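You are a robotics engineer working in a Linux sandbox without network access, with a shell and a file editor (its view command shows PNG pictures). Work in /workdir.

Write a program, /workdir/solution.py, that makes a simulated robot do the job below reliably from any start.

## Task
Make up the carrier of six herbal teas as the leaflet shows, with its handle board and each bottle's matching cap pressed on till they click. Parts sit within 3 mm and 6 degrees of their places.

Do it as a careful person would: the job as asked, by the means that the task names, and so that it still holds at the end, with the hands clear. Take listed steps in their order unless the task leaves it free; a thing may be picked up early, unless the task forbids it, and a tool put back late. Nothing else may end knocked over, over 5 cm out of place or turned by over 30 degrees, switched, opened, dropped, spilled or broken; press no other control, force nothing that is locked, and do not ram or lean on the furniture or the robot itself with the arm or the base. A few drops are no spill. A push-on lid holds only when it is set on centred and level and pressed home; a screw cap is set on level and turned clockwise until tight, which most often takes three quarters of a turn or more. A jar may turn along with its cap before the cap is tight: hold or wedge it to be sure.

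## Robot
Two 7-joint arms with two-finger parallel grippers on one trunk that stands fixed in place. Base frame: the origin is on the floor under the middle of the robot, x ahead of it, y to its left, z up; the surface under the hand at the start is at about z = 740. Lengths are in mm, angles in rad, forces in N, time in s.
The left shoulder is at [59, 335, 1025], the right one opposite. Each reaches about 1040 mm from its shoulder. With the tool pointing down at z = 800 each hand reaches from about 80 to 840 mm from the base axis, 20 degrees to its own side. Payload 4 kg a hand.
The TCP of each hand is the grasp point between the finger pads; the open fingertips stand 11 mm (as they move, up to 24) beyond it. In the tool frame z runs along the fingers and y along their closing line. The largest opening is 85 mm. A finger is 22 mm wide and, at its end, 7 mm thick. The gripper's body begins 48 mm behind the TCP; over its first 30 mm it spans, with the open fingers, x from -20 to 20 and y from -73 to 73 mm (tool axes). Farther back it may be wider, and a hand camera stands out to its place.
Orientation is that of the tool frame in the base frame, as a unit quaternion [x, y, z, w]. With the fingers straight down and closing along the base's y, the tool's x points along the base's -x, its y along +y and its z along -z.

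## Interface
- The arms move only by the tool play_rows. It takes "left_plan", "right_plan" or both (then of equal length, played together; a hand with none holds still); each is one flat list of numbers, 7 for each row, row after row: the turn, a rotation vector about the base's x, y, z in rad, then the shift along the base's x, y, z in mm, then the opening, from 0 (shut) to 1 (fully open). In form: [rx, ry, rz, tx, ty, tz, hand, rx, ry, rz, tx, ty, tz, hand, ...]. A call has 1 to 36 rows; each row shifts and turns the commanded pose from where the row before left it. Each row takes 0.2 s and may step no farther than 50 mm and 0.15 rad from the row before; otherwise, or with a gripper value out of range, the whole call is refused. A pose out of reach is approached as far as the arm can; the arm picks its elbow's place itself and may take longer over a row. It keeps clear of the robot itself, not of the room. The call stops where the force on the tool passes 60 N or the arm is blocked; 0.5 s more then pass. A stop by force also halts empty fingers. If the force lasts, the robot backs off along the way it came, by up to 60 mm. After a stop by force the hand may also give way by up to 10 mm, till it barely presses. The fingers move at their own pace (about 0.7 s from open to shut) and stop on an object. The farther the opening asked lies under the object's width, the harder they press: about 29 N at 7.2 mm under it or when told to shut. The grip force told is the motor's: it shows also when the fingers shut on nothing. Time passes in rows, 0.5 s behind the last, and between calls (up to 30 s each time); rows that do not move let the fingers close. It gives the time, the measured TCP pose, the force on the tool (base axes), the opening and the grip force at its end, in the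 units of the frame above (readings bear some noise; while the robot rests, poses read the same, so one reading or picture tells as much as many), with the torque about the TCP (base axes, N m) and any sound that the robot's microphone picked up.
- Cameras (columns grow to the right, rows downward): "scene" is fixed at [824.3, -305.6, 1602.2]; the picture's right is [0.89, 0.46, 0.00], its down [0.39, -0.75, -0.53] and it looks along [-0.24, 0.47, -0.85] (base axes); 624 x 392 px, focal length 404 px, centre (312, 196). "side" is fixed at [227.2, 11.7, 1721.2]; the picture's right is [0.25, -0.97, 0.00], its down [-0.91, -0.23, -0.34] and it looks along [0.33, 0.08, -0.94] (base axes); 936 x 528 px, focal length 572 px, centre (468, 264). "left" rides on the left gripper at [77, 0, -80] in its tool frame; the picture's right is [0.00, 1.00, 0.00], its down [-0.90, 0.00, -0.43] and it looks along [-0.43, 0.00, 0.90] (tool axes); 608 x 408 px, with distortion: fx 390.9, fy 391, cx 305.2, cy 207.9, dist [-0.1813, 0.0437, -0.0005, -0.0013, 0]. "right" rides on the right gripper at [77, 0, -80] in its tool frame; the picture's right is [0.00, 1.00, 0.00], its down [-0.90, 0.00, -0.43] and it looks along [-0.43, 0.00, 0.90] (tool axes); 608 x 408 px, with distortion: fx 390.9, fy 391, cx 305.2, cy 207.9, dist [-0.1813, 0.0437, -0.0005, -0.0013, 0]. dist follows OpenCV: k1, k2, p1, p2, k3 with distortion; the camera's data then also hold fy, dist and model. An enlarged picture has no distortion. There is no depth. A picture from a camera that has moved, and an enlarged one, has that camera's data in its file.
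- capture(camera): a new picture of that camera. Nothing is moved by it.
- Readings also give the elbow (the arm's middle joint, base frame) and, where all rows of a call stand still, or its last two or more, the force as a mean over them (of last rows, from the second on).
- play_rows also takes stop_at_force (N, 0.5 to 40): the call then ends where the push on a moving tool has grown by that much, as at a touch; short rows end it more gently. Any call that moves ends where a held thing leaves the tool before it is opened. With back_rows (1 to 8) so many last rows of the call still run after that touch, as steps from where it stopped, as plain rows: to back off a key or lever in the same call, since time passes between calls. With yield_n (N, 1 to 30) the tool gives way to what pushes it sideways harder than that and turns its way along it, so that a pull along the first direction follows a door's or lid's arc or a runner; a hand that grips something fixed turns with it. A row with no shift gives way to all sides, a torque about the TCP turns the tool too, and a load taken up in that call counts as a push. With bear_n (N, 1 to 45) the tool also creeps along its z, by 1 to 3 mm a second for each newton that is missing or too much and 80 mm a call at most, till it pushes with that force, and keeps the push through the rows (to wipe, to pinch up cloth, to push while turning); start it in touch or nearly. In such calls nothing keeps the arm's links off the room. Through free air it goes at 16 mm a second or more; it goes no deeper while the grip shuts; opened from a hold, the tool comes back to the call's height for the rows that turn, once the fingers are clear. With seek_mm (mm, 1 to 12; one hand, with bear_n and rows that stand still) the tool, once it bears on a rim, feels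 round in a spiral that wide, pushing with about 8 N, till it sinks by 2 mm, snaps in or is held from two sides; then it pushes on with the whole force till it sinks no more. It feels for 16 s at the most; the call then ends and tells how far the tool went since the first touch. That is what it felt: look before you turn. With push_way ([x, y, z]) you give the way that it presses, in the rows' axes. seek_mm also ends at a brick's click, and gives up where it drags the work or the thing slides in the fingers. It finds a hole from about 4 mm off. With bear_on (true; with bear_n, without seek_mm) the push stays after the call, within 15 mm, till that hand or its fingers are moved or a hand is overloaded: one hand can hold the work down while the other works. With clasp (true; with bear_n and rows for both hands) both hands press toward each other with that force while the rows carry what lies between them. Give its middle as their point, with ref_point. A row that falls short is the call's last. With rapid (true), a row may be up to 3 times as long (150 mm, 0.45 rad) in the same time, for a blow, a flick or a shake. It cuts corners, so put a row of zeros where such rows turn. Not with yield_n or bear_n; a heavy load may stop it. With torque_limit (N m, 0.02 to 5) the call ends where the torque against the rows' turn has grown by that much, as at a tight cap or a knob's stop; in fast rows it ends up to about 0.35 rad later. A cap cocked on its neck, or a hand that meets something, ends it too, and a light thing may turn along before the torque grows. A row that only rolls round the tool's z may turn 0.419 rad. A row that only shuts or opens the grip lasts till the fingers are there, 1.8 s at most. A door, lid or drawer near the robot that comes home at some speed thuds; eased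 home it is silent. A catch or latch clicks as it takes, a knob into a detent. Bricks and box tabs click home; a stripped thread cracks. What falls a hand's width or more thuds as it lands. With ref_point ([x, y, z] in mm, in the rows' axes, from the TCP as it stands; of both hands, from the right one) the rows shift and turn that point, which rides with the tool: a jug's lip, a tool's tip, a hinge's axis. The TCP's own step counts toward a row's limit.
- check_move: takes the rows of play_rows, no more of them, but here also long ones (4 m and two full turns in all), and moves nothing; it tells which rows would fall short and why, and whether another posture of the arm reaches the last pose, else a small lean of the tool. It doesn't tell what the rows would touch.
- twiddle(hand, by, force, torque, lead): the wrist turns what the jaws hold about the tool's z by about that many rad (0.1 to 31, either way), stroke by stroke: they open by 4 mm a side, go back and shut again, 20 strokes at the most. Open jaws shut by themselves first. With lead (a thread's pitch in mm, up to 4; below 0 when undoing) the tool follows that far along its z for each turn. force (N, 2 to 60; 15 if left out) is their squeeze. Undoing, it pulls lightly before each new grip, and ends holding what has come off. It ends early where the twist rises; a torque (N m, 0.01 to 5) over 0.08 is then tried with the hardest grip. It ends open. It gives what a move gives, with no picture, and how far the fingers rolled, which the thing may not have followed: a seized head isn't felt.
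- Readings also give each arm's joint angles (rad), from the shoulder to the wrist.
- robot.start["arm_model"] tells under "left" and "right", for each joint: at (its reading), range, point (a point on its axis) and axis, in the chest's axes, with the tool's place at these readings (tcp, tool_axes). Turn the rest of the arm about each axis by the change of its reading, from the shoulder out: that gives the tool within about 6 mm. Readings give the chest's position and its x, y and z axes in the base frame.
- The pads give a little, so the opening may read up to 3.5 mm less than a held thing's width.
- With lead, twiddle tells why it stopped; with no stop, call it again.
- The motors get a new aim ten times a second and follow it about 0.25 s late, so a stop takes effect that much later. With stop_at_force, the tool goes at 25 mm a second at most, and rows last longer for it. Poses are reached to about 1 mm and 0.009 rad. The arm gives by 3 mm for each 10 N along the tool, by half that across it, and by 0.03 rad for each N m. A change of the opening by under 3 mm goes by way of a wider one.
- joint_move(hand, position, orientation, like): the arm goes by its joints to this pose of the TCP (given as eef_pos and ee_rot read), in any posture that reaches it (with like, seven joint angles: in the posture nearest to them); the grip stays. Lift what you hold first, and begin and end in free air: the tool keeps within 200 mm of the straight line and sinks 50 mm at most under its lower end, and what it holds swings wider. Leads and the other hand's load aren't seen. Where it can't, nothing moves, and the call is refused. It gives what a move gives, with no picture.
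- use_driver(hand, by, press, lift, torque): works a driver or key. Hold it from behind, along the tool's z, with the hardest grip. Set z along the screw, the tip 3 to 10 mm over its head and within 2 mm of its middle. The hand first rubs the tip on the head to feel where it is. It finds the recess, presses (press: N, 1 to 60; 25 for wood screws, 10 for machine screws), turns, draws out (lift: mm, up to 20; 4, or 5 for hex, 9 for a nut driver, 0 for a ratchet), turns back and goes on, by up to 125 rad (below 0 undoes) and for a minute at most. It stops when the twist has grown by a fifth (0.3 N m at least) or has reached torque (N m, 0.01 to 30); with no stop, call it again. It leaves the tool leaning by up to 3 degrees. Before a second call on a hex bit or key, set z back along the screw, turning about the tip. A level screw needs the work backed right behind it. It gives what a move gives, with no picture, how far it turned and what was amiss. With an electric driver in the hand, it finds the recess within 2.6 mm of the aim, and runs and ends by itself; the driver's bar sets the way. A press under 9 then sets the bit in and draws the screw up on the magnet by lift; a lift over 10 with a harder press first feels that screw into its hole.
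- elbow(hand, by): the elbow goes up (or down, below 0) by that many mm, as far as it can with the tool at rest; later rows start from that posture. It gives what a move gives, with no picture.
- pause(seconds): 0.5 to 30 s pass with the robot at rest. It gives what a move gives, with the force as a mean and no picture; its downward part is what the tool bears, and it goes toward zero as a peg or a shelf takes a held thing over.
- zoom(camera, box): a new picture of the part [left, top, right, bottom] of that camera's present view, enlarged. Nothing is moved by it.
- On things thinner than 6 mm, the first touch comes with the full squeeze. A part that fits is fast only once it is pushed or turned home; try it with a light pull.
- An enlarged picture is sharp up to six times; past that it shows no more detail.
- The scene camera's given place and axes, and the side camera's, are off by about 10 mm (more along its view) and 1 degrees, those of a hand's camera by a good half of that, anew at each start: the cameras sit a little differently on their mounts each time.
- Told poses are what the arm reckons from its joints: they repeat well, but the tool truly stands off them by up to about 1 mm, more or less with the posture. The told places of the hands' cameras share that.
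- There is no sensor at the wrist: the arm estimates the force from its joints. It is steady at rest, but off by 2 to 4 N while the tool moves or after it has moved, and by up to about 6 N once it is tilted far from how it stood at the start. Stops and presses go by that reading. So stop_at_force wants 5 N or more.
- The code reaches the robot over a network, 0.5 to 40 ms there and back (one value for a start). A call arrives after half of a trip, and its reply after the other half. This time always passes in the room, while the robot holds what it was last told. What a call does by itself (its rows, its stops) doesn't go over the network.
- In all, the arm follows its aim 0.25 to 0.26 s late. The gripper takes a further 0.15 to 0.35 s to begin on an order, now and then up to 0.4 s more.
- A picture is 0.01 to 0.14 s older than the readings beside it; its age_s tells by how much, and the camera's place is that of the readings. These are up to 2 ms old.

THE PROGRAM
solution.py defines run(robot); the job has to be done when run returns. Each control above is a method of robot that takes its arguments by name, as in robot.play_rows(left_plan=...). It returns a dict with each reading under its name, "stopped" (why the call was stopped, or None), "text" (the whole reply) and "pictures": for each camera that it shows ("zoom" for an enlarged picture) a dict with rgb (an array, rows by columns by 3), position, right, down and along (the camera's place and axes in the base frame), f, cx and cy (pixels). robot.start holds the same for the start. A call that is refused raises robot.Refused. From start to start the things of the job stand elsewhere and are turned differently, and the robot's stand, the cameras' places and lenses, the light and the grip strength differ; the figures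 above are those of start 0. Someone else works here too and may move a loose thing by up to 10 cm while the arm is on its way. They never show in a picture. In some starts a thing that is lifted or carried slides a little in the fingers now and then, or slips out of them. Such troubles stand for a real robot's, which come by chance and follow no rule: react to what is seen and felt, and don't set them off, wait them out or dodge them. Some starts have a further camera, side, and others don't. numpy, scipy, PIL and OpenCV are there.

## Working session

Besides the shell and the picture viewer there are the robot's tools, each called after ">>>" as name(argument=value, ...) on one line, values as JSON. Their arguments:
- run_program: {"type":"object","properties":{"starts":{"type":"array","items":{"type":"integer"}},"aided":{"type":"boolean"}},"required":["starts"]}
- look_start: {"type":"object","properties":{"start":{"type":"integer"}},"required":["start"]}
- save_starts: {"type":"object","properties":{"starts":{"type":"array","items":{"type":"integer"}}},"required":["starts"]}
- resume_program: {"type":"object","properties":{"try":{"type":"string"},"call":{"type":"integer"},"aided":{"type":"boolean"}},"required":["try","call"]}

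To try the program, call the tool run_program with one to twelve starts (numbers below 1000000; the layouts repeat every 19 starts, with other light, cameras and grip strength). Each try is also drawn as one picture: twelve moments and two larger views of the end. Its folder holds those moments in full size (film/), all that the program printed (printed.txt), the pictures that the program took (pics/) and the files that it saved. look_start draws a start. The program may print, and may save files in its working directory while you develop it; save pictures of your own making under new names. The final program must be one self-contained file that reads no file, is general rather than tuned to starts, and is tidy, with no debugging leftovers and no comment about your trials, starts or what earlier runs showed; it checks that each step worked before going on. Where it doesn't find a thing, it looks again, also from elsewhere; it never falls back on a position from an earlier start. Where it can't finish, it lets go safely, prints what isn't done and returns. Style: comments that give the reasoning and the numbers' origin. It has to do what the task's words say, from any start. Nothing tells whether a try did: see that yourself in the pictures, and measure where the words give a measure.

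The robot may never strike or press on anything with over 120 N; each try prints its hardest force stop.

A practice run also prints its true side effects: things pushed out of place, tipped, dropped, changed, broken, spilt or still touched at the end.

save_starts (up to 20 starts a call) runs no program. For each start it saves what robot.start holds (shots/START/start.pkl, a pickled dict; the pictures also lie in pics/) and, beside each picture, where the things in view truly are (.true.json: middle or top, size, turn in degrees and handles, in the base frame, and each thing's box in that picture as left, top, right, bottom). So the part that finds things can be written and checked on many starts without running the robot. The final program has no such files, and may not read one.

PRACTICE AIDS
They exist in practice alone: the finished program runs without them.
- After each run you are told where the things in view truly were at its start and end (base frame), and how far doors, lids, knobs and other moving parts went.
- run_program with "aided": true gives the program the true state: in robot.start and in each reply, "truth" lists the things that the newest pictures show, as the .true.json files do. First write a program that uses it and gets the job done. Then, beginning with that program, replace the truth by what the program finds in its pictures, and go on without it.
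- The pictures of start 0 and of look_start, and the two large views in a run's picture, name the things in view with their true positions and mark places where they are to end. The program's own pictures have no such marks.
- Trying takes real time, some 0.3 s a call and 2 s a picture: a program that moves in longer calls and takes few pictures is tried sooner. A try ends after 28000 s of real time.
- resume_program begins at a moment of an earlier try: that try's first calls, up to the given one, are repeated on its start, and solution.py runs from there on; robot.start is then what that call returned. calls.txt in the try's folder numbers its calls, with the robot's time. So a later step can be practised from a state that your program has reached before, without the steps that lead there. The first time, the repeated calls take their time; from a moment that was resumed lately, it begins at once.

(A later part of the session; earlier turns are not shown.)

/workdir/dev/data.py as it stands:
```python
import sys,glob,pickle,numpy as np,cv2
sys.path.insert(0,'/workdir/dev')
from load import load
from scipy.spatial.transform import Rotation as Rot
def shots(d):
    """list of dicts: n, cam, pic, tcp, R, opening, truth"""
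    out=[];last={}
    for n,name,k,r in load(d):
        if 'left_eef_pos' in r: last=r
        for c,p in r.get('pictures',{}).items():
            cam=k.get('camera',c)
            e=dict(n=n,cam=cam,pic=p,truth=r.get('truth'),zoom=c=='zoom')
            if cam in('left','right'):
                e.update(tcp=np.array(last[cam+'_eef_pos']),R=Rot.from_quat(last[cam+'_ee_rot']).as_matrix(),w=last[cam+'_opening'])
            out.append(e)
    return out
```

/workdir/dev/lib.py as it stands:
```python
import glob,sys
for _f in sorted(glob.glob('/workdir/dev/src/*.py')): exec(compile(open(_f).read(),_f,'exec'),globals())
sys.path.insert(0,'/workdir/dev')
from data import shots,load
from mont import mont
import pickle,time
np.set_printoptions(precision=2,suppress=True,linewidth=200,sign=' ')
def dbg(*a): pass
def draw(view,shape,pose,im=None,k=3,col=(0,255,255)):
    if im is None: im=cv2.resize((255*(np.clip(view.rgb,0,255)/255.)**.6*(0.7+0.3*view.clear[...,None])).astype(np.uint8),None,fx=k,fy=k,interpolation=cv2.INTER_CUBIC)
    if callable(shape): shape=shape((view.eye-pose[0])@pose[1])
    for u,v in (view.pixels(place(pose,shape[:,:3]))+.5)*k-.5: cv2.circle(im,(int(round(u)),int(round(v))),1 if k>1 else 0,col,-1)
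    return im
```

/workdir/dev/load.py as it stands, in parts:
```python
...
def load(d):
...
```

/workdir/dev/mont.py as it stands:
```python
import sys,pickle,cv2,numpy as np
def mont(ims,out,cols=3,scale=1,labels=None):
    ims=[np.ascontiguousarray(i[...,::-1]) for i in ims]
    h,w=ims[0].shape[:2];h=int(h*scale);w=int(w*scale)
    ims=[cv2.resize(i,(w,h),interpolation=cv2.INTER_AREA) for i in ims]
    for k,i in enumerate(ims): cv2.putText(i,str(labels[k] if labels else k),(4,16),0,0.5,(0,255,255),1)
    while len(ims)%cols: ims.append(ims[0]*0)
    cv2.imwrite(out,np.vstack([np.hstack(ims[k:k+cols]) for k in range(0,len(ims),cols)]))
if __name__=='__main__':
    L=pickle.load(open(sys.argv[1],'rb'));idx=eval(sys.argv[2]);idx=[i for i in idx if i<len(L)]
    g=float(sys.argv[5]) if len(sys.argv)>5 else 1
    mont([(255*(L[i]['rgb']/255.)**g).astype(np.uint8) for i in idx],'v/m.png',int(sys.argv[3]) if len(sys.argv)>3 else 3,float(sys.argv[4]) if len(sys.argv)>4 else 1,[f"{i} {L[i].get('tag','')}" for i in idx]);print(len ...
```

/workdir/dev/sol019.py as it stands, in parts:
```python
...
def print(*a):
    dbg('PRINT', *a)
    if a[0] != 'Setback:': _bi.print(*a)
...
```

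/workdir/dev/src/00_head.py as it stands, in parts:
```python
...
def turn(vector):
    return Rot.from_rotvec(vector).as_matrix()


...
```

```bash
cd /workdir/runs && for s in 96 102 1 7 20 26 39 45; do echo "== $s"; grep -E "Setback|set_down|stood|take|lowered|pressed|FOUND|RESCUE|POSTURE|line_up|review" 028_start$s/log.txt | cut -c1-150; done
```

```text
== 96
[35] take divider [753.43 -34.73 745.46] cost 8.6 yaw 0 put 8 tilt 25
[51] lowered -1.5 False stopped in row 3 (left hand): the force on the too
[56] take handle [ 753.58 -114.55  745.69] cost 3.8 yaw -0 put -82 tilt 40
[64] set_down handle [ 630. -200.  740.] -29.999999999999996
[67] stood 2.6
[71] take divider [753.48 -74.75 745.58] cost 3.3 yaw -0 put 8 tilt 25
[86] lowered -1.0 False stopped in row 36 (left hand): the force on the to
[91] take handle [ 630. -200.  740.] cost 4.1 yaw -30 put -82 tilt 40
[100] PRINT Setback: a move was stopped: stopped in row 18 (left hand): the arm was blocked (upp
[103] set_down handle [435.  25. 740.] 15.000000000000002
[106] stood 2.3
[126] take handle [434.38  27.29 739.3 ] cost 4.0 yaw 15 put -82 tilt 40
[144] lowered 0.1 True stopped in row 5 (left hand): the force on the too
== 102
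[20] take divider [748.76 -34.89 743.18] cost 8.6 yaw 0 put 7 tilt 25
[35] lowered -0.9 False stopped in row 36 (left hand): the force on the to
[40] take handle [ 749.02 -114.98  743.84] cost 3.8 yaw -0 put -83 tilt 40
[48] set_down handle [ 720. -200.  740.] -15.000000000000002
[51] stood -0.6
[55] take divider [748.67 -74.92 743.44] cost 3.3 yaw 0 put 7 tilt 25
[70] lowered -0.8 False stopped in row 36 (left hand): the force on the to
[75] take handle [ 720. -200.  740.] cost 4.0 yaw -15 put -83 tilt 40
[84] PRINT Setback: a move was stopped: stopped in row 21 (left hand): the arm was blocked (upp
[87] set_down handle [ 615. -155.  740.] -15.000000000000002
[91] stood -1.4
[123] take handle [ 613.89 -155.76  739.68] cost 4.0 yaw -15 put -83 tilt 40
[132] PRINT Setback: a move was stopped: stopped in row 20 (left hand): the arm was blocked (upp
[135] set_down handle [450. -95. 740.] 0.0
[139] stood -1.9
[170] take handle [448.53 -94.2  739.73] cost 3.8 yaw -0 put -83 tilt 40
[188] lowered -0.4 True stopped in row 5 (left hand): the force on the too
== 1
[20] take divider [750.48 -34.34 744.55] cost 8.6 yaw 0 put 8 tilt 25
[35] lowered -0.7 False stopped in row 36 (left hand): the force on the to
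[40] take handle [ 750.6  -114.23  745.01] cost 3.8 yaw -0 put -82 tilt 40
[48] set_down handle [ 630. -200.  740.] -29.999999999999996
[51] stood 0.5
[55] take divider [750.61 -74.42 744.64] cost 3.3 yaw -0 put 8 tilt 25
[70] lowered 1.8 False stopped in row 36 (left hand): the force on the to
[75] take handle [ 630. -200.  740.] cost 4.1 yaw -30 put -82 tilt 40
[84] PRINT Setback: a move was stopped: stopped in row 18 (left hand): the arm was blocked (upp
[87] set_down handle [435.  25. 740.] 15.000000000000002
[90] stood -1.4
[153] FOUND handle 0.71 [456.44 -48.5  754.05] tilt 91
[153] RESCUE right [ 11.    0.  160.5] 19 tilt 3 handover
[167] review handle 0.75 [0. 0. 0.] [0. 0. 0.]
[177] set_down handle [ 570. -125.  740.] -75.0
[180] stood 0.6
[216] take handle [ 570.84 -117.96  741.69] cost 4.6 yaw -75 put -82 tilt 40
[234] lowered 1.4 True stopped in row 6 (left hand): the force on the too
== 7
[20] take divider [748.3  -34.55 744.25] cost 8.7 yaw 0 put 7 tilt 25
[35] lowered -0.8 False stopped in row 36 (left hand): the force on the to
[40] take handle [ 748.6  -114.37  744.6 ] cost 3.8 yaw -0 put -83 tilt 40
[48] set_down handle [ 720. -200.  740.] -15.000000000000002
[51] stood -0.7
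[55] take divider [748.3  -74.41 744.51] cost 3.3 yaw -0 put 7 tilt 25
[71] lowered -1.4 False 
[76] take handle [ 720. -200.  740.] cost 4.0 yaw -15 put -83 tilt 40
[78] PRINT Setback: the handle is not as it was
[122] FOUND handle 0.74 [ 718.56 -267.58  769.64] tilt 82
[122] RESCUE right [ 11.    0.  160.5] 19 tilt 9 handover
[135] review handle 0.77 [0. 0. 0.] [ 0.  0. -0.]
[145] set_down handle [435. -80. 740.] 165.0
[149] stood 0.6
[173] take handle [434.39 -78.89 740.59] cost 4.0 yaw -15 put -83 tilt 40
[182] PRINT Setback: a move was stopped: stopped in row 25 (left hand): the arm was blocked (upp
[185] set_down handle [ 615. -155.  740.] -15.000000000000002
[189] stood -1.6
[221] take handle [ 613.94 -152.5   740.36] cost 4.0 yaw -15 put -83 tilt 40
[230] PRINT Setback: a move was stopped: stopped in row 20 (left hand): the arm was blocked (upp
[233] set_down handle [450. -95. 740.] 0.0
[236] stood -1.5
[268] take handle [448.79 -93.47 740.83] cost 3.8 yaw -0 put -83 tilt 40
[286] lowered -0.3 True stopped in row 5 (left hand): the force on the too
== 20
[20] take divider [748.9  -35.55 744.34] cost 9.6 yaw 0 put 8 tilt 25
[35] lowered -1.0 False stopped in row 36 (left hand): the force on the to
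[40] take handle [ 748.54 -115.01  745.7 ] cost 3.8 yaw -0 put -82 tilt 40
[48] set_down handle [ 630. -200.  740.] -29.999999999999996
[51] stood 2.4
[55] take divider [748.52 -75.5  745.26] cost 3.3 yaw -0 put 8 tilt 25
[70] lowered 1.1 False stopped in row 36 (left hand): the force on the to
[75] take handle [ 630. -200.  740.] cost 4.1 yaw -30 put -82 tilt 40
[84] PRINT Setback: a move was stopped: stopped in row 18 (left hand): the arm was blocked (upp
[87] set_down handle [435.  25. 740.] -165.0
[88] PRINT Setback: the arm fell short
[88] set_down handle [420. -35. 740.] -119.99999999999999
[92] stood 1.4
[165] FOUND handle 0.75 [364.23  22.88 750.18] tilt 90
[165] RESCUE right [ 22.    0.  160.5] 19 tilt 6 handover
[180] review handle 0.67 [0. 0. 0.] [-0. -0.  0.]
[190] set_down handle [ 420. -110.  740.] -150.0
[193] stood -0.9
[218] take handle [ 419.52 -107.05  740.91] cost 4.1 yaw 30 put -82 tilt 40
[228] PRINT Setback: a move was stopped: stopped in row 24 (left hand): the arm was blocked (upp
[231] set_down handle [435.  40. 740.] 0.0
[232] PRINT Setback: the arm fell short
[232] set_down handle [420. -20. 740.] -135.0
[236] stood 3.2
[311] FOUND handle 0.73 [365.    40.59 750.81] tilt 90
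[311] RESCUE right [-11.    0.  160.5] 19 tilt 6 handover
[325] review handle 0.71 [0. 0. 0.] [-0. -0.  0.]
[335] set_down handle [450. -80. 740.] -165.0
[339] stood -0.9
[408] FOUND handle 0.70 [ 460.17 -160.41  754.33] tilt 87
[408] RESCUE right [-11.    0.  160.5] 19 tilt 6 handover
[421] review handle 0.63 [-0.48  0.1   4.01] [ 0.02 -1.32  0.01]
[431] set_down handle [420.  -5. 740.] -135.0
[435] stood 4.9
[459] take handle [420.77  -5.15 740.26] cost 4.3 yaw 45 put -82 tilt 40
[476] lowered 7.3 False stopped in row 36 (left hand): the force on the to
[477] pressed 6.0 True 
== 26
[20] take divider [748.9  -34.24 744.32] cost 8.1 yaw -0 put 7 tilt 25
[36] lowered -0.6 False stopped in row 36 (left hand): the force on the to
[41] take handle [ 748.83 -114.32  744.74] cost 3.8 yaw -0 put -83 tilt 40
[50] set_down handle [ 720. -200.  740.] -15.000000000000002
[53] stood -0.1
[57] take divider [748.79 -74.19 744.72] cost 3.3 yaw -0 put 7 tilt 25
[72] lowered -0.7 False stopped in row 36 (left hand): the force on the to
[77] take handle [ 720. -200.  740.] cost 4.0 yaw -15 put -83 tilt 40
[79] PRINT Setback: the handle is not as it was
[123] FOUND handle 0.71 [ 718.8  -269.46  768.67] tilt 83
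[123] RESCUE right [-11.    0.  160.5] 19 tilt 14 handover
[129] PRINT Setback: the arm fell short
[174] FOUND handle 0.68 [ 718.85 -269.73  768.83] tilt 82
[174] RESCUE right [ 11.    0.  160.5] 19 tilt 8 handover
[186] review handle 0.68 [-1.12  0.17  5.93] [ 1.17 -2.24  0.13]
[196] set_down handle [450. -80. 740.] -15.000000000000002
[200] stood 3.1
[228] take handle [453.29 -77.37 741.02] cost 4.0 yaw -15 put -83 tilt 40
[231] PRINT Setback: a bottle has been moved
[252] take handle [453.24 -77.61 741.11] cost 4.0 yaw -15 put -83 tilt 40
[269] lowered -0.2 True stopped in row 5 (left hand): the force on the too
== 39
[20] take divider [750.02 -35.1  744.34] cost 8.7 yaw 0 put 8 tilt 25
[36] lowered -1.5 False stopped in row 3 (left hand): the force on the too
[41] take handle [ 749.97 -114.94  744.91] cost 3.8 yaw 0 put -82 tilt 40
[49] set_down handle [ 630. -200.  740.] -29.999999999999996
[52] stood 0.2
[56] take divider [749.75 -75.07 744.63] cost 3.3 yaw 0 put 8 tilt 25
[72] lowered -0.7 False 
[77] take handle [ 630. -200.  740.] cost 4.1 yaw -30 put -82 tilt 40
[86] PRINT Setback: a move was stopped: stopped in row 18 (left hand): the arm was blocked (upp
[89] set_down handle [435.  25. 740.] 15.000000000000002
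[92] stood -0.5
[156] FOUND handle 0.68 [401.37 106.9  757.08] tilt 91
[156] RESCUE left [-11.    0.  160.5] 19 tilt 1 handover
[169] review handle 0.84 [0. 0. 0.] [-0. -0. -0.]
[171] PRINT Setback: the handle has moved
[227] FOUND handle 0.72 [403.24 105.76 756.87] tilt 90
[227] RESCUE left [-11.    0.  160.5] 19 tilt 1 handover
[240] review handle 0.74 [0. 0. 0.] [-0. -0. -0.]
[250] set_down handle [ 450. -140.  740.] 89.99999999999999
[253] stood 1.3
[314] FOUND handle 0.66 [ 539.42 -143.33  758.62] tilt 89
[314] RESCUE right [  0.    0.  160.5] 19 tilt 1 handover
[328] review handle 0.61 [0. 0. 0.] [-0.  0.  0.]
[338] set_down handle [435. -50. 740.] 89.99999999999999
[341] stood 2.2
[367] take handle [437.44 -48.5  742.84] cost 4.7 yaw -90 put -82 tilt 40
[384] lowered 3.4 True stopped in row 6 (left hand): the force on the too
== 45
[20] take divider [749.96 -34.58 743.85] cost 9.2 yaw 0 put 7 tilt 25
[35] lowered -0.2 False stopped in row 36 (left hand): the force on the to
[40] take handle [ 750.69 -114.12  745.35] cost 3.8 yaw -0 put -83 tilt 40
[48] set_down handle [ 720. -200.  740.] -15.000000000000002
[51] stood 1.0
[55] take divider [749.91 -74.63 744.11] cost 3.3 yaw -0 put 7 tilt 25
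[70] lowered -0.4 False stopped in row 36 (left hand): the force on the to
[75] take handle [ 720. -200.  740.] cost 4.0 yaw -15 put -83 tilt 40
[84] PRINT Setback: a move was stopped: stopped in row 21 (left hand): the arm was blocked (upp
[87] set_down handle [ 615. -155.  740.] -15.000000000000002
[91] stood 0.1
[124] take handle [ 614.6  -153.18  741.42] cost 4.0 yaw -15 put -83 tilt 40
[133] PRINT Setback: a move was stopped: stopped in row 20 (left hand): the arm was blocked (upp
[136] set_down handle [450. -95. 740.] 0.0
[140] stood 7.1
[175] take handle [451.06 -94.79 741.36] cost 3.8 yaw 0 put -83 tilt 40
[178] PRINT Setback: a bottle has been moved
[211] take handle [451.36 -94.13 742.46] cost 3.8 yaw 0 put -83 tilt 40
[214] PRINT Setback: a bottle has been moved
[301] FOUND handle 0.61 [451.23 -95.12 825.11] tilt 1
[301] RESCUE right [  1.53   0.   117.  ] 5 tilt 1 
[310] set_down handle [ 435. -185.  740.] -45.00000000000001
[313] stood 1.3
[350] take handle [ 438.3  -184.35  741.23] cost 4.6 yaw -45 put -83 tilt 34
[366] lowered 53.8 False stopped in row 19 (left hand): the force on the to
[373] review handle 0.74 [0. 0. 0.] [-0. -0.  0.]
[376] line_up 0.77 1.00 [-1.72  0.66 -2.66] [0.   1.28 0.  ]
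[379] lowered 3.0 True stopped in row 5 (left hand): the force on the too
```

```bash
cd /workdir/dev && python calls.py 028_start102 76 86 2>&1 | cut -c1-420 | head -60; cat calls.py | head -30
```

```text
Traceback (most recent call last):
  File "/workdir/dev/calls.py", line 2, in <module>
    L=load(sys.argv[1]);a,b=int(sys.argv[2]),int(sys.argv[3])
  File "/workdir/dev/load.py", line 3, in load
    out=[];f=open(d+'/rec.pkl','rb')
             ~~~~^^^^^^^^^^^^^^^^^^^
FileNotFoundError: [Errno 2] No such file or directory: '028_start102/rec.pkl'
from lib import *
L=load(sys.argv[1]);a,b=int(sys.argv[2]),int(sys.argv[3])
for n,name,k,r in L:
    if not a<=n<=b: continue
    if 'refused' in r: print(n,name,'REFUSED',r['refused'][:200]);continue
    side=[s for s in('left','right') if s+'_plan' in k or k.get('hand')==s]
    if not side: print(n,name,k.get('camera',''));continue
    s=side[0];R=Rot.from_quat(r[s+'_ee_rot']).as_matrix()
    ex=[l for l in r['text'].splitlines() if l.startswith('heard')]
    print(n,s[0],len(k.get(s+'_plan',[]))//7,'t%.0f'%r['time'],np.round(r[s+'_eef_pos']).astype(int),'yaw%.0f tilt%.0f'%((heading(-R[:,1])+90)%360-180,np.degrees(np.arccos(-R[2,2]))),'w%.1f'%r[s+'_opening'],'F',np.round(r[s+'_force']).astype(int),'elb',np.round(r[s+'_elbow']).astype(int),'q',np.round(r[s+'_joint angles'],1) if len(sys.argv)>4 else '',(r['stopped'] or '')[:70],*ex)
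```

```bash
cd /workdir/dev && python calls.py ../runs/028_start102 76 87 q 2>&1 | cut -c1-300; python calls.py ../runs/028_start102 176 192 q 2>&1 | cut -c1-300; python - <<'EOF'
from lib import *
L=load('../runs/028_start102')
for n,name,k,r in L:
    if n==84: print(r['text'][:1500])
s=pickle.load(open('../shots/102/start.pkl','rb'))
print(s['arm_model']['left']['range'])
EOF
```

```text
76 l 13 t120 [ 712 -198  970] yaw-15 tilt40 w24.8 F [ 2  0  1] elb [  294    66  1254] q [ 0.9  1.   0.2  0.7  0.2  0.8 -0.7] 
77 capture left
78 l 2 t121 [ 714 -197  938] yaw-15 tilt40 w24.8 F [ 2 -1  1] elb [  295    62  1248] q [ 0.9  1.   0.2  0.8  0.3  0.7 -0.7] 
79 capture left
80 l 1 t122 [ 713 -198  932] yaw-15 tilt40 w24.8 F [ 2 -2  0] elb [  295    61  1247] q [ 0.9  1.   0.2  0.8  0.3  0.7 -0.7] 
81 l 6 t124 [ 713 -197  908] yaw-15 tilt40 w24.8 F [ 0 -2  1] elb [  297    56  1239] q [ 0.9  1.   0.2  0.9  0.3  0.7 -0.7] 
82 l 2 t125 [ 713 -197  909] yaw-15 tilt40 w4.9 F [ 1 -3  1] elb [  297    56  1239] q [ 0.9  1.   0.2  0.9  0.3  0.7 -0.7] 
83 capture left
84 l 21 t131 [  689   110  1017] yaw-83 tilt40 w5.2 F [ 1  0 -1] elb [  368   428  1294] q [-0.3  0.9 -0.8  1.  -0.   1.1  1.3] stopped in row 21 (left hand): the arm was blocked (upper arm on somet
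85 r 2 t132 [ 360 -420 1090] yaw0 tilt0 w85.0 F [ 0 -1  0] elb [  60 -336 1446] q [ 0.  -0.   0.3  1.7  0.   1.4  0.3] 
86 r 2 t133 [ 359 -420 1121] yaw0 tilt0 w85.0 F [ 1  0  0] elb [  56 -336 1446] q [ 0.  -0.   0.3  1.6  0.   1.5  0.3] 
87 r 2 t134 [ 360 -420 1090] yaw0 tilt0 w85.0 F [ 1 -1  1] elb [  61 -336 1446] q [ 0.  -0.   0.3  1.7  0.   1.4  0.3] 
176 l 1 t287 [442 -95 931] yaw-0 tilt40 w24.8 F [ 2 -1  1] elb [   94    93  1371] q [ 1.5  0.6  0.4  1.7  0.7  0.6 -1.6] 
177 l 6 t289 [442 -94 909] yaw-0 tilt40 w24.8 F [ 0 -3  1] elb [   93    79  1361] q [ 1.5  0.6  0.5  1.8  0.7  0.6 -1.7] 
178 l 2 t290 [442 -94 909] yaw-0 tilt40 w4.9 F [ 1 -2  2] elb [   94    80  1362] q [ 1.5  0.6  0.5  1.8  0.7  0.6 -1.7] 
179 capture left
180 l 27 t297 [  696   138  1016] yaw-83 tilt40 w5.2 F [ 0  0  0] elb [  374   423  1290] q [-0.3  0.9 -0.7  0.9 -0.2  1.2  1.3] 
181 l 0 t299 [  696   138  1017] yaw-83 tilt40 w5.2 F [-1  0 -1] elb [  365   347  1314] q [-0.   0.8 -0.1  1.  -0.7  1.3  1.6] 
182 capture left
183 l 2 t300 [  696   138  1001] yaw-83 tilt40 w5.2 F [ 0 -1  0] elb [  368   349  1311] q [-0.   0.8 -0.1  1.  -0.7  1.3  1.6] 
184 l 1 t300 [  696   138  1001] yaw-83 tilt40 w5.2 F [ 0 -1 -1] elb [  368   348  1311] q [-0.   0.8 -0.1  1.  -0.7  1.3  1.6] 
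185 capture left
186 l 1 t301 [ 696  138  996] yaw-83 tilt40 w5.2 F [ 0  0 -1] elb [  369   350  1310] q [-0.   0.8 -0.1  1.  -0.7  1.3  1.6] 
187 l 36 t309 [ 696  138  918] yaw-83 tilt40 w4.9 F [-2  0  2] elb [  389   351  1287] q [-0.   0.9 -0.1  1.1 -0.7  1.2  1.8] 
188 l 6 t311 [ 696  137  917] yaw-83 tilt40 w4.9 F [-1 -3  0] elb [  389   351  1286] q [-0.   0.9 -0.1  1.1 -0.7  1.1  1.8] stopped in row 5 (left hand): the force on the tool changed by as much heard: snap
189 l 1 t311 [ 696  137  917] yaw-83 tilt40 w4.9 F [ 0 -3  0] elb [  389   351  1286] q [-0.   0.9 -0.1  1.1 -0.7  1.1  1.8] 
190 l 2 t313 [ 697  138  917] yaw-83 tilt40 w24.8 F [ 0  0  1] elb [  389   351  1287] q [-0.   0.9 -0.1  1.1 -0.7  1.1  1.8] 
191 l 6 t314 [ 696  138  986] yaw-83 tilt40 w24.8 F [-1  0 -1] elb [  371   349  1308] q [-0.   0.8 -0.1  1.  -0.7  1.3  1.6] 
192 capture left
time: 131.0
left_eef_pos: [688.7, 110.0, 1017.1]
left_ee_rot: [0.703, -0.625, 0.265, 0.211]
left_force: [1.1, 0.2, -0.7]
left_ft_torque: [-0.08, 0.38, -0.16]
left_opening: 5.2
left_grasp_force: 38.4
left_joint angles: [-0.284, 0.887, -0.805, 1.03, -0.045, 1.115, 1.262]
left_elbow: [367.9, 428.0, 1293.9]
right_eef_pos: [360.0, -420.1, 1090.5]
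right_ee_rot: [1.0, 0.001, 0.0, 0.001]
right_force: [0.0, -0.9, 0.5]
right_ft_torque: [0.21, -0.01, 0.31]
right_opening: 85.0
right_grasp_force: 0.1
right_joint angles: [0.038, -0.005, 0.333, 1.721, 0.003, 1.424, 0.297]
right_elbow: [60.0, -336.1, 1446.0]
left joints allow a turn about the tool's z of: [2.269, -4.712]
the left upper arm leant on something, up to 70 N
chest position: [-0.2, -0.2, 1024.7]
chest axes: [[1.0, 0.0, 0.0], [0.0, 1.0, 0.0], [0.0, 0.0, 1.0]]
hardest press of base, trunk or arm so far: 66 N
stops so far: 1
stopped in row 21 (left hand): the arm was blocked (upper arm on something outside); the commanded pose is now the measured one
[[-3.05433, 3.05433], [-2.19911, 2.19911], [-3.05433, 3.05433], [0.03491, 2.53073], [-3.05433, 3.05433], [-2.04204, 2.04204], [-3.05433, 3.05433]]
```

```bash
cd /workdir/dev && python calls.py ../runs/028_start7 46 60 2>&1 | cut -c1-200; echo; python calls.py ../runs/028_start26 50 60 2>&1 | cut -c1-200; echo;  python calls.py ../runs/028_start39 88 100 2>&1 | cut -c1-200; echo;  python calls.py ../runs/028_start39 250 262 2>&1 | cut -c1-200; echo; python calls.py ../runs/028_start102 48 58 2>&1 | cut -c1-200; ls ../runs | sed 's/_start.*//' | uniq -c | tr '\n' ' '
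```

```text
46 l 6 t74 [ 740 -115  914] yaw0 tilt40 w24.7 F [-1 -1 -1] elb [  303    67  1247] q  
47 l 2 t75 [ 740 -115  914] yaw0 tilt40 w4.9 F [-2 -2  0] elb [  303    66  1245] q  
48 capture left
49 l 6 t80 [ 710 -199  941] yaw-15 tilt40 w4.9 F [ 0  0 -3] elb [  299    65  1248] q  
50 l 6 t81 [ 711 -198  938] yaw-15 tilt40 w4.9 F [-1 -2 -2] elb [  299    65  1248] q  
51 l 21 t86 [ 711 -199  910] yaw-15 tilt40 w5.3 F [ 0  1 -2] elb [  300    58  1239] q  stopped in row 21 (left hand): the force on the tool changed by as muc
52 l 1 t87 [ 711 -199  910] yaw-15 tilt40 w5.3 F [ 0  1 -3] elb [  300    58  1239] q  
53 l 2 t88 [ 711 -199  910] yaw-15 tilt40 w8.0 F [ 0  1 -4] elb [  300    58  1239] q  
54 l 2 t90 [ 711 -199  910] yaw-15 tilt40 w24.7 F [ 0  1 -4] elb [  300    58  1239] q  
55 l 9 t92 [ 678 -190  970] yaw-15 tilt40 w24.7 F [-2 -1 -2] elb [  270    75  1285] q  
56 l 4 t94 [742 -75 959] yaw-0 tilt25 w23.9 F [-2 -1 -2] elb [  358   111  1226] q  
57 capture left
58 l 4 t96 [742 -75 840] yaw0 tilt25 w23.9 F [ 0 -2 -2] elb [  364   100  1203] q  
59 capture left
60 l 1 t97 [744 -75 833] yaw0 tilt25 w23.9 F [ 0 -2 -1] elb [  365    99  1199] q  

50 capture left
51 l 6 t84 [ 711 -197  942] yaw-15 tilt40 w4.8 F [ 0  2 -1] elb [  295    61  1248] q  
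52 l 6 t86 [ 712 -197  939] yaw-15 tilt40 w5.1 F [ 0  1  1] elb [  295    61  1247] q  
53 l 21 t91 [ 712 -198  911] yaw-15 tilt40 w5.1 F [-1  0  0] elb [  296    54  1237] q  stopped in row 21 (left hand): the force on the tool changed by as muc
54 l 1 t92 [ 711 -198  911] yaw-15 tilt40 w5.1 F [-1  0  1] elb [  296    54  1238] q  
55 l 2 t93 [ 711 -198  911] yaw-15 tilt40 w8.0 F [-1  0  0] elb [  296    54  1238] q  
56 l 2 t95 [ 711 -198  911] yaw-15 tilt40 w24.8 F [-1  1  0] elb [  296    54  1238] q  
57 l 9 t98 [ 680 -190  969] yaw-15 tilt40 w24.8 F [-2  2  0] elb [  267    70  1282] q  
58 l 4 t99 [744 -74 958] yaw-0 tilt25 w24.0 F [-1 -2 -1] elb [  357   107  1223] q  
59 capture left
60 l 4 t102 [743 -74 841] yaw-0 tilt25 w24.0 F [-1  1 -1] elb [  360    95  1203] q  

88 r 2 t137 [ 361 -418 1121] yaw0 tilt0 w85.2 F [-2  0 -2] elb [  56 -335 1446] q  
89 r 2 t138 [ 360 -418 1090] yaw0 tilt0 w85.2 F [-2  0 -2] elb [  60 -336 1446] q  
90 l 26 t146 [  426    23  1103] yaw15 tilt40 w5.3 F [ 4 -1 -3] elb [  114   247  1434] q  
91 l 11 t149 [ 427   23  939] yaw15 tilt40 w5.3 F [ 2  0  0] elb [  148   168  1403] q  
92 l 21 t153 [ 427   23  910] yaw15 tilt40 w5.3 F [ 2 -2 -1] elb [  155   148  1392] q  stopped in row 19 (left hand): the force on the tool changed by as muc
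93 l 1 t154 [ 427   23  910] yaw15 tilt40 w5.3 F [ 2 -2 -2] elb [  155   148  1392] q  
94 l 2 t155 [ 427   23  910] yaw15 tilt40 w7.9 F [ 2 -2 -2] elb [  155   148  1392] q  
95 l 2 t157 [ 427   23  910] yaw15 tilt40 w24.7 F [ 2 -2 -2] elb [  155   148  1392] q  
96 l 9 t159 [ 394   14  971] yaw15 tilt40 w24.7 F [ 1 -2 -3] elb [  129   186  1414] q  
97 l 7 t162 [  475   245  1047] yaw-0 tilt0 w24.7 F [ 0  0 -1] elb [  197   380  1419] q  
98 l 0 t163 [  476   245  1045] yaw0 tilt0 w24.7 F [ 0  1  0] elb [  188   350  1425] q  
99 l 5 t165 [  339   350  1090] yaw0 tilt0 w24.7 F [ 2 -1 -1] elb [   28   323  1444] q  
100 l 6 t167 [  531   311  1055] yaw0 tilt12 w85.2 F [ 2  0 -1] elb [  163   359  1432] q  

250 l 17 t457 [  341   349  1090] yaw0 tilt0 w32.9 F [ 0  1  0] elb [   30   341  1444] q  
251 r 35 t467 [ 452  -61 1070] yaw92 tilt36 w4.8 F [ 0  0 -3] elb [ 254 -136 1344] q  
252 r 13 t470 [451 -62 862] yaw90 tilt37 w4.8 F [ 2 -1 -1] elb [ 302  -95 1276] q  
253 r 21 t474 [451 -61 835] yaw90 tilt38 w4.8 F [ 1 -1  0] elb [ 309  -87 1261] q  stopped in row 18 (right hand): the force on the tool changed by as mu
254 r 1 t475 [451 -61 835] yaw90 tilt38 w4.8 F [ 1 -1  0] elb [ 309  -87 1261] q  
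255 r 2 t476 [451 -61 835] yaw90 tilt38 w7.9 F [ 1 -1 -1] elb [ 309  -87 1261] q  
256 r 2 t478 [451 -61 835] yaw90 tilt38 w24.7 F [ 1 -1 -1] elb [ 309  -87 1261] q  
257 r 9 t480 [452 -26 901] yaw90 tilt38 w24.7 F [ 1  0 -2] elb [ 294  -81 1270] q  
258 r 18 t484 [ 505 -295 1047] yaw-0 tilt0 w24.7 F [ 0  1 -4] elb [ 197 -312 1422] q  
259 r 6 t486 [ 360 -420 1091] yaw-0 tilt0 w24.7 F [ 1  0 -2] elb [  60 -336 1446] q  
260 l 2 t488 [  341   349  1090] yaw0 tilt0 w47.5 F [ 1  0  0] elb [   30   341  1444] q  
261 l 2 t488 [  341   350  1121] yaw0 tilt0 w47.5 F [ 1  0 -1] elb [   27   342  1444] q  
262 r 2 t490 [ 361 -420 1091] yaw-0 tilt0 w40.1 F [ 0  0 -2] elb [  60 -336 1446] q  

48 capture left
49 l 6 t79 [ 713 -198  943] yaw-15 tilt40 w4.9 F [ 1  0 -1] elb [  296    63  1249] q  
50 l 6 t80 [ 713 -197  938] yaw-15 tilt40 w5.2 F [ 1 -1 -1] elb [  296    62  1248] q  
51 l 21 t85 [ 713 -198  910] yaw-15 tilt40 w5.2 F [ 2 -2  0] elb [  297    56  1239] q  stopped in row 20 (left hand): the force on the tool changed by as muc
52 l 1 t86 [ 713 -198  910] yaw-15 tilt40 w5.2 F [ 2 -2  1] elb [  297    56  1239] q  
53 l 2 t87 [ 713 -198  910] yaw-15 tilt40 w8.0 F [ 2 -2  0] elb [  297    56  1239] q  
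54 l 2 t88 [ 713 -198  910] yaw-15 tilt40 w24.8 F [ 1 -3  1] elb [  297    56  1239] q  
55 l 9 t91 [ 680 -189  970] yaw-15 tilt40 w24.8 F [ 2 -2  0] elb [  266    73  1286] q  
56 l 4 t92 [744 -75 958] yaw-0 tilt25 w23.4 F [ 1 -1  0] elb [  357   107  1223] q  
57 capture left
58 l 4 t94 [744 -75 839] yaw0 tilt25 w23.4 F [ 1 -1  0] elb [  361    95  1201] q  
      1 002       1 003       1 004       8 005       1 006      12 007      10 008       3 009      12 010      12 011       2 012       4 013       6 014       4 015       8 016      10 017       8 018      10 019      12 020       8 021       6 022      12 023       1 025       1 026       1 027       8 028 
```

```bash
cd /workdir/dev && cat > lean.py <<'EOF'
from lib import *
import re
for d in sorted(sum([glob.glob('../runs/%s_start*'%a) for a in sys.argv[1:]],[])):
    try: L=load(d)
    except Exception as e: continue
    ey=[(r['left_elbow'][1],n) for n,name,k,r in L if 'left_elbow' in r]
    lean=[(n,l) for n,name,k,r in L for l in r.get('text','').splitlines() if 'leant' in l or 'blocked' in l]
    print(d[8:],'max elbow y %.0f @%d'%max(ey),[(n,l[:60]) for n,l in lean][:4])
EOF
python lean.py 017 018 019 020 021 022
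```

```text
017_start52 max elbow y 370 @3 []
017_start54 max elbow y 348 @231 [(444, 'the right wrist leant on something, up to 23 N'), (444, 'stopped in row 9 (right hand): the arm was blocked (hand on '), (446, 'the right wrist leant on something, up to 7 N')]
017_start57 max elbow y 361 @737 []
017_start58 max elbow y 417 @3 []
017_start59 max elbow y 347 @305 []
017_start60 max elbow y 357 @3 []
017_start61 max elbow y 398 @3 []
017_start62 max elbow y 337 @3 []
017_start63 max elbow y 342 @554 []
017_start64 max elbow y 363 @254 []
018_start65 max elbow y 395 @0 []
018_start66 max elbow y 430 @97 []
018_start67 max elbow y 420 @316 []
018_start68 max elbow y 404 @143 [(682, 'the left forearm leant on something, up to 34 N'), (682, 'stopped in row 17 (left hand): the arm was blocked; the comm'), (683, 'the left forearm leant on something, up to 10 N'), (684, 'the left forearm leant on something, up to 59 N')]
018_start69 max elbow y 395 @126 []
018_start70 max elbow y 419 @98 []
018_start71 max elbow y 362 @160 []
018_start72 max elbow y 427 @256 []
019_start73 max elbow y 352 @147 []
019_start74 max elbow y 363 @414 []
019_start75 max elbow y 359 @529 []
019_start76 max elbow y 438 @372 [(370, 'the left upper arm leant on something, up to 64 N'), (370, 'stopped in row 23 (left hand): the arm was blocked (upper ar'), (371, 'the left upper arm leant on something, up to 15 N'), (372, 'the left upper arm leant on something, up to 28 N')]
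019_start77 max elbow y 395 @170 []
019_start78 max elbow y 428 @352 [(343, 'the left upper arm leant on something, up to 53 N'), (343, 'stopped in row 1 (left hand): the arm was blocked (upper arm'), (415, 'the left upper arm leant on something, up to 48 N'), (415, 'stopped in row 1 (left hand): the arm was blocked (upper arm')]
019_start79 max elbow y 414 @3 []
019_start80 max elbow y 382 @323 []
019_start81 max elbow y 393 @3 []
019_start82 max elbow y 396 @579 []
020_start83 max elbow y 372 @113 []
020_start84 max elbow y 351 @175 []
020_start85 max elbow y 433 @96 []
020_start86 max elbow y 370 @3 []
020_start87 max elbow y 409 @473 []
020_start88 max elbow y 376 @113 []
020_start89 max elbow y 380 @113 []
020_start90 max elbow y 374 @3 []
020_start91 max elbow y 360 @89 []
020_start92 max elbow y 347 @3 []
020_start93 max elbow y 395 @3 []
020_start94 max elbow y 360 @3 []
021_start83 max elbow y 370 @0 []
021_start85 max elbow y 353 @3 []
021_start86 max elbow y 370 @3 []
021_start88 max elbow y 337 @52 []
021_start90 max elbow y 374 @3 []
021_start91 max elbow y 357 @3 []
021_start92 max elbow y 347 @3 []
021_start94 max elbow y 360 @3 []
022_start83 max elbow y 371 @201 []
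022_start84 max elbow y 352 @446 []
022_start85 max elbow y 416 @143 []
022_start86 max elbow y 370 @3 []
022_start88 max elbow y 365 @144 []
022_start92 max elbow y 373 @315 []
```

```bash
cd /workdir/dev && python calls.py ../runs/020_start85 92 99 q | cut -c1-200; echo; python calls.py ../runs/020_start87 470 475 q | cut -c1-200; echo; python calls.py ../runs/018_start66 94 99 q| cut -c1-200; echo; python calls.py ../runs/022_start85 140 145 q | cut -c1-200;echo; python calls.py ../runs/017_start58 0 6 q | cut -c1-200
```

```text
92 r 2 t146 [ 654  114  920] yaw78 tilt40 w25.0 F [ 2  1  0] elb [ 372 -236 1292] q [ 0.3  0.9 -0.2  1.2 -0.5  0.7  1.3] 
93 r 6 t147 [ 653  113  988] yaw78 tilt40 w25.0 F [ 1  3 -3] elb [ 351 -237 1314] q [ 0.3  0.8 -0.2  1.1 -0.5  0.9  1.2] 
94 capture right
95 r 15 t151 [ 360 -420 1090] yaw-0 tilt0 w25.0 F [ 0  3 -2] elb [  61 -336 1446] q [ 0.  -0.   0.3  1.7  0.   1.4  0.3] 
96 l 7 t155 [ 531  288  943] yaw-0 tilt6 w52.3 F [ 1  0  1] elb [  253   433  1384] q [-0.5  0.6 -0.8  1.7  0.5  1.  -0.5] 
97 l 0 t157 [ 532  288  944] yaw0 tilt6 w52.3 F [ 1  1  1] elb [  233   342  1408] q [-0.   0.4 -0.2  1.7  0.1  0.9 -0.2] 
98 capture left
99 l 2 t158 [ 532  288  908] yaw0 tilt6 w52.3 F [ 0  1  2] elb [  251   341  1400] q [-0.   0.5 -0.2  1.7  0.1  0.8 -0.2] 

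470 l 1 t749 [ 505   43  767] yaw-15 tilt1 w48.4 F [-1 -3  0] elb [  312   143  1305] q [ 0.7  0.8  0.1  1.6 -0.1  0.8 -0.2] 
471 l 2 t751 [ 505   43  767] yaw-15 tilt1 w38.0 F [-2 -3 -1] elb [  312   143  1305] q [ 0.7  0.8  0.1  1.6 -0.1  0.8 -0.2] 
472 l 9 t753 [ 505   43  792] yaw-15 tilt1 w38.0 F [-3 -3 -1] elb [  301   150  1319] q [ 0.7  0.8  0.1  1.5 -0.1  0.8 -0.2] 
473 l 28 t760 [ 460  -50 1001] yaw-90 tilt90 w38.0 F [-2 -2 -4] elb [  393   409  1269] q [-0.2  1.  -0.6  2.  -1.6  1.1  1.6] 
474 l 0 t761 [ 460  -51 1000] yaw-90 tilt90 w38.0 F [-2 -1 -5] elb [  383   341  1294] q [-0.   0.9 -0.3  2.  -1.7  1.3  1.6] 
475 r 23 t766 [ 458 -221 1001] yaw-89 tilt90 w48.4 F [-4 -3  3] elb [ 353 -473 1291] q [-0.4  0.9  0.   1.9 -1.1  1.8 -0.1] 

94 r 6 t147 [ 650  112  988] yaw78 tilt41 w24.8 F [-3  1  0] elb [ 347 -236 1318] q [ 0.3  0.8 -0.2  1.1 -0.6  0.9  1.2] 
95 capture right
96 r 15 t150 [ 358 -420 1090] yaw-0 tilt0 w24.8 F [-1  4  0] elb [  58 -336 1446] q [ 0.1 -0.   0.4  1.7 -0.   1.4  0.3] 
97 l 7 t154 [ 531  288  944] yaw0 tilt6 w52.4 F [-1 -2  2] elb [  254   430  1385] q [-0.4  0.6 -0.8  1.7  0.5  1.  -0.5] 
98 l 0 t156 [ 531  288  944] yaw0 tilt6 w52.4 F [-2 -1  0] elb [  229   316  1410] q [ 0.1  0.4  0.   1.7 -0.   0.9 -0.1] 
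99 capture left

140 l 2 t228 [ 725  414  914] yaw-96 tilt1 w41.3 F [ 1  0  1] elb [  414   411  1238] q [-0.2  1.  -0.3  0.6  0.3  1.5  1.7] 
141 l 18 t232 [ 725  415  878] yaw-96 tilt1 w41.3 F [ 0  1  2] elb [  416   415  1232] q [-0.2  1.1 -0.3  0.7  0.3  1.4  1.7] 
142 l 1 t233 [ 724  415  879] yaw-96 tilt1 w41.3 F [ 0  2  2] elb [  416   415  1232] q [-0.2  1.1 -0.3  0.7  0.3  1.4  1.7] 
143 l 2 t235 [ 725  416  880] yaw-96 tilt1 w30.4 F [ 0  1  2] elb [  415   416  1234] q [-0.2  1.1 -0.3  0.7  0.3  1.4  1.7] 
144 l 9 t237 [ 725  415  905] yaw-96 tilt1 w30.4 F [ 1  1 -2] elb [  412   413  1239] q [-0.2  1.  -0.3  0.6  0.3  1.5  1.7] 
145 l 21 t246 [  450   190  1070] yaw-120 tilt0 w30.4 F [ 0  1 -1] elb [  180   349  1428] q [-0.1  0.3 -0.6  1.5  0.2  1.4  1.6] 

0 start 
1 r 13 t3 [ 480 -220 1030] yaw90 tilt5 w85.2 F [ 0  0  0] elb [ 183 -312 1427] q [ 0.2  0.3 -0.   1.6 -0.1  1.3  1.4] 
2 capture right
3 r 13 t6 [ 479 -380 1030] yaw-0 tilt15 w85.2 F [ 0 -1  1] elb [ 110 -331 1443] q [ 0.1  0.1  0.3  1.8 -0.1  0.9  0.2] 
4 capture right
5 l 13 t11 [  480   150  1030] yaw-90 tilt5 w85.2 F [ 0  0  0] elb [  226   344  1411] q [-0.   0.4 -0.6  1.5  0.2  1.3  1. ] 
6 capture left
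```

```bash
cd /workdir/dev && cat > ik.py <<'EOF'
from lib import *
class Arm:
    def __init__(s,start,side):
        m=start['arm_model'][side];s.m=m
        s.p=np.array(m['point'],float);s.a=np.array(m['axis'],float);s.q0=np.array(m['at'],float)
        s.tcp=np.array(m['tcp'],float);s.ax=np.array(m['tool_axes'],float);s.c=np.array(start['chest position'])
    def fk(s,q):
        R=np.eye(3);t=np.zeros(3);P=[];A=[]
        for p,a,d in zip(s.p,s.a,np.array(q)-s.q0):
            P.append(R@p+t);A.append(R@a)
            Q=turn(A[-1]*d);R=Q@R;t=Q@(t-P[-1])+P[-1]
        return np.array(P)+s.c,np.array(A),R@s.tcp+t+s.c,R
    def jac(s,q):
        P,A,x,R=s.fk(q)
        return np.vstack([np.cross(A,x-P).T/1000,A.T]),P,x,R
def moves(d,side):
    L=load(d);start=L[0][3];prev=start
    for n,name,k,r in L[1:]:
        if 'refused' in r or side+'_joint angles' not in r: continue
        if side+'_plan' in k and not r['stopped']:
            yield n,np.array(prev[side+'_joint angles']),np.array(k[side+'_plan']).reshape(-1,7),np.array(r[side+'_joint angles']),np.array(r[side+'_elbow'])
        prev=r
def sim(arm,q,rows,W=np.ones(7),sub=2):
    q=q.copy();E=[]
    for row in rows:
        for _ in range(sub):
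            J,P,x,R=arm.jac(q);v=np.r_[row[3:6]/1000,row[:3]]/sub
            dq=W*(np.linalg.pinv(J*W)@v)
            J,P,x,R=arm.jac(q+dq/2)
            q=q+W*(np.linalg.pinv(J*W)@v)
        E.append(arm.fk(q)[0][3])
    return q,np.array(E)
if __name__=='__main__':
    for d in sys.argv[1:]:
        L=load('../runs/'+d);arm=Arm(L[0][3],'left')
        for n,q0,rows,q1,e1 in moves('../runs/'+d,'left'):
            if norm(rows[:,3:6].sum(0))<100: continue
            q,E=sim(arm,q0,rows)
            J=arm.jac(q1)[0];N=np.linalg.svd(J)[2][-1];N*=np.sign(N[0])
            print(n,len(rows),'q0',q0.round(1),'pred',E[-1].round(),'real',e1.round(),'err %.0f'%norm(E[-1]-e1),'null %.2f'%(N@(q1-q)))
EOF
python ik.py 020_start85 | head -70
```

```text
5 13 q0 [-0.2  0.2 -0.7  1.6  0.1  1.4  2.7] pred [  212.   321.  1417.] real [  212.   322.  1417.] err 1 null -0.00
7 13 q0 [ 0.1  0.4 -0.4  1.5  0.1  1.3  1.1] pred [  154.   334.  1435.] real [  153.   334.  1435.] err 1 null 0.00
11 4 q0 [ 0.   0.2 -0.   1.6  0.   1.1 -0.1] pred [  232.   329.  1409.] real [  232.   329.  1409.] err 1 null 0.00
13 7 q0 [ 0.   0.4 -0.   1.4  0.   0.9 -0.1] pred [  260.   224.  1379.] real [  260.   222.  1379.] err 1 null 0.00
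15 5 q0 [ 0.5  0.6  0.1  1.2  0.2  1.  -0.5] pred [  303.   107.  1286.] real [  302.   108.  1288.] err 3 null 0.00
17 5 q0 [ 0.8  0.9  0.1  0.6  0.2  1.4 -0.7] pred [  243.   159.  1363.] real [  241.   160.  1364.] err 2 null 0.00
19 6 q0 [ 0.8  0.6  0.   1.   0.1  1.4 -0.8] pred [  167.   274.  1428.] real [  168.   275.  1428.] err 2 null -0.01
21 8 q0 [ 0.5  0.3  0.   1.5  0.1  1.1 -0.5] pred [  349.   136.  1261.] real [  349.   134.  1260.] err 2 null -0.01
23 4 q0 [ 0.6  1.   0.1  0.7  0.2  1.1 -0.6] pred [  362.   121.  1230.] real [  361.   120.  1231.] err 2 null 0.00
29 13 q0 [ 0.6  1.1  0.1  0.9  0.2  0.8 -0.7] pred [  295.   274.  1369.] real [  294.   273.  1370.] err 1 null 0.02
40 14 q0 [ 0.3  0.6 -0.1  1.6  0.2  0.4 -0.2] pred [   29.   333.  1444.] real [   28.   333.  1444.] err 1 null 0.00
51 15 q0 [-0.1 -0.1  0.   1.8 -0.   1.4  0.1] pred [  365.   120.  1224.] real [  366.   120.  1223.] err 1 null 0.01
53 4 q0 [ 0.6  1.1 -0.1  0.4  0.3  1.3 -0.7] pred [  374.   114.  1203.] real [  373.   112.  1202.] err 2 null 0.01
59 13 q0 [ 0.6  1.2 -0.   0.7  0.3  0.9 -0.8] pred [  297.   256.  1364.] real [  298.   257.  1364.] err 1 null -0.02
70 16 q0 [ 0.3  0.7 -0.1  1.6  0.4  0.5 -0.5] pred [   29.   330.  1444.] real [   29.   330.  1444.] err 1 null 0.01
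82 7 q0 [-0.2 -0.1 -0.1  1.8 -0.   1.4  0.1] pred [   29.   332.  1444.] real [   22.   320.  1444.] err 14 null -0.42
96 7 q0 [-0.5 -0.1 -1.   2.1  0.7  0.5 -1. ] pred [  255.   434.  1383.] real [  253.   433.  1384.] err 2 null 0.02
105 17 q0 [-0.   0.5 -0.2  1.8  0.1  0.8 -0.2] pred [  380.   266.  1291.] real [  381.   264.  1289.] err 3 null 0.02
117 8 q0 [ 0.2  0.8 -0.1  0.9  0.1  1.3 -0.2] pred [  334.   304.  1343.] real [  334.   304.  1343.] err 1 null 0.01
125 22 q0 [ 0.1  0.8  0.2  1.3  0.2  0.8 -0.9] pred [  205.   315.  1419.] real [  204.   313.  1420.] err 2 null 0.02
137 5 q0 [ 0.2  0.5 -0.1  1.6  0.1  0.6 -0.1] pred [  367.   348.  1312.] real [  366.   347.  1313.] err 2 null 0.01
145 18 q0 [-0.   0.9 -0.1  1.   0.1  1.1 -0. ] pred [  371.   234.  1292.] real [  370.   233.  1292.] err 1 null 0.01
157 7 q0 [ 0.3  0.8 -0.1  0.9  0.1  1.3 -0.1] pred [  293.   357.  1374.] real [  293.   356.  1374.] err 1 null 0.00
165 18 q0 [-0.1  0.7 -0.   1.5  0.   0.9  0.1] pred [  292.   261.  1369.] real [  292.   260.  1369.] err 1 null 0.01
177 5 q0 [ 0.3  0.7 -0.1  1.2  0.1  1.2 -0.2] pred [  289.   320.  1377.] real [  289.   320.  1378.] err 1 null 0.00
185 18 q0 [ 0.1  0.7 -0.   1.5  0.   0.9 -0.1] pred [  362.   203.  1288.] real [  363.   203.  1288.] err 1 null 0.00
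197 11 q0 [ 0.4  0.9 -0.1  0.8  0.1  1.4 -0.2] pred [  150.   341.  1436.] real [  150.   341.  1436.] err 1 null -0.01
205 21 q0 [-0.1  0.3  0.   2.1 -0.   0.6  0.1] pred [  295.   231.  1359.] real [  296.   231.  1359.] err 1 null -0.00
217 9 q0 [ 0.4  0.7 -0.1  1.1  0.1  1.2 -0.4] pred [  237.    89.  1321.] real [  236.    87.  1319.] err 3 null 0.01
219 5 q0 [ 1.   0.8 -0.   1.   0.1  1.3 -1. ] pred [  259.    51.  1269.] real [  260.    52.  1269.] err 1 null 0.01
225 25 q0 [ 1.   1.  -0.   1.2  0.1  0.9 -1.1] pred [  336.   276.  1338.] real [  336.   276.  1338.] err 0 null -0.01
236 11 q0 [ 0.2  0.8 -0.1  0.9  0.1  1.3 -0.2] pred [  375.   189.  1266.] real [  375.   187.  1264.] err 3 null 0.01
238 5 q0 [ 0.4  1.  -0.3  0.6  0.2  1.5  0.7] pred [  402.   184.  1221.] real [  402.   183.  1221.] err 1 null 0.01
244 24 q0 [ 0.4  1.1 -0.3  0.9  0.2  1.   0.7] pred [  287.   283.  1376.] real [  287.   283.  1376.] err 0 null 0.01
255 7 q0 [ 0.2  0.7 -0.   1.2  0.   1.2 -0.2] pred [  266.   172.  1356.] real [  267.   172.  1355.] err 1 null 0.00
257 5 q0 [ 0.7  0.7 -0.   1.2  0.1  1.2 -0.7] pred [  310.   136.  1302.] real [  310.   136.  1302.] err 1 null 0.00
263 17 q0 [ 0.7  0.9  0.   1.4  0.1  0.7 -0.7] pred [  331.   247.  1336.] real [  330.   247.  1336.] err 1 null 0.01
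274 8 q0 [ 0.3  0.8 -0.   0.9  0.1  1.3 -0.1] pred [  154.   185.  1408.] real [  153.   186.  1409.] err 2 null 0.01
276 5 q0 [ 1.   0.4  0.1  1.7  0.3  0.8 -1.1] pred [  192.    94.  1347.] real [  192.    93.  1346.] err 1 null 0.00
282 18 q0 [ 1.1  0.8  0.2  1.9  0.4  0.3 -1.3] pred [  225.   257.  1405.] real [  223.   257.  1406.] err 2 null 0.01
293 8 q0 [ 0.4  0.5  0.1  1.5  0.1  0.8 -0.4] pred [  268.    77.  1289.] real [  269.    77.  1288.] err 1 null 0.00
295 5 q0 [ 0.9  0.9  0.1  0.8  0.1  1.4 -0.9] pred [  288.    51.  1242.] real [  289.    51.  1242.] err 2 null 0.00
301 19 q0 [ 0.9  1.1  0.1  1.   0.1  1.  -0.9] pred [  316.   217.  1339.] real [  316.   216.  1339.] err 1 null 0.00
312 6 q0 [ 0.4  0.8 -0.   0.9  0.   1.3 -0.2] pred [  272.    93.  1301.] real [  273.    92.  1299.] err 2 null 0.00
314 5 q0 [ 0.9  0.9  0.1  0.9  0.2  1.1 -0.8] pred [  294.    59.  1245.] real [  295.    59.  1245.] err 1 null 0.00
320 17 q0 [ 0.9  1.1  0.2  1.1  0.2  0.7 -0.9] pred [  220.   225.  1400.] real [  219.   225.  1400.] err 1 null 0.00
337 11 q0 [ 0.5  0.5  0.1  1.4  0.2  0.7 -0.5] pred [   31.   340.  1444.] real [   27.   340.  1444.] err 4 null -0.03
```

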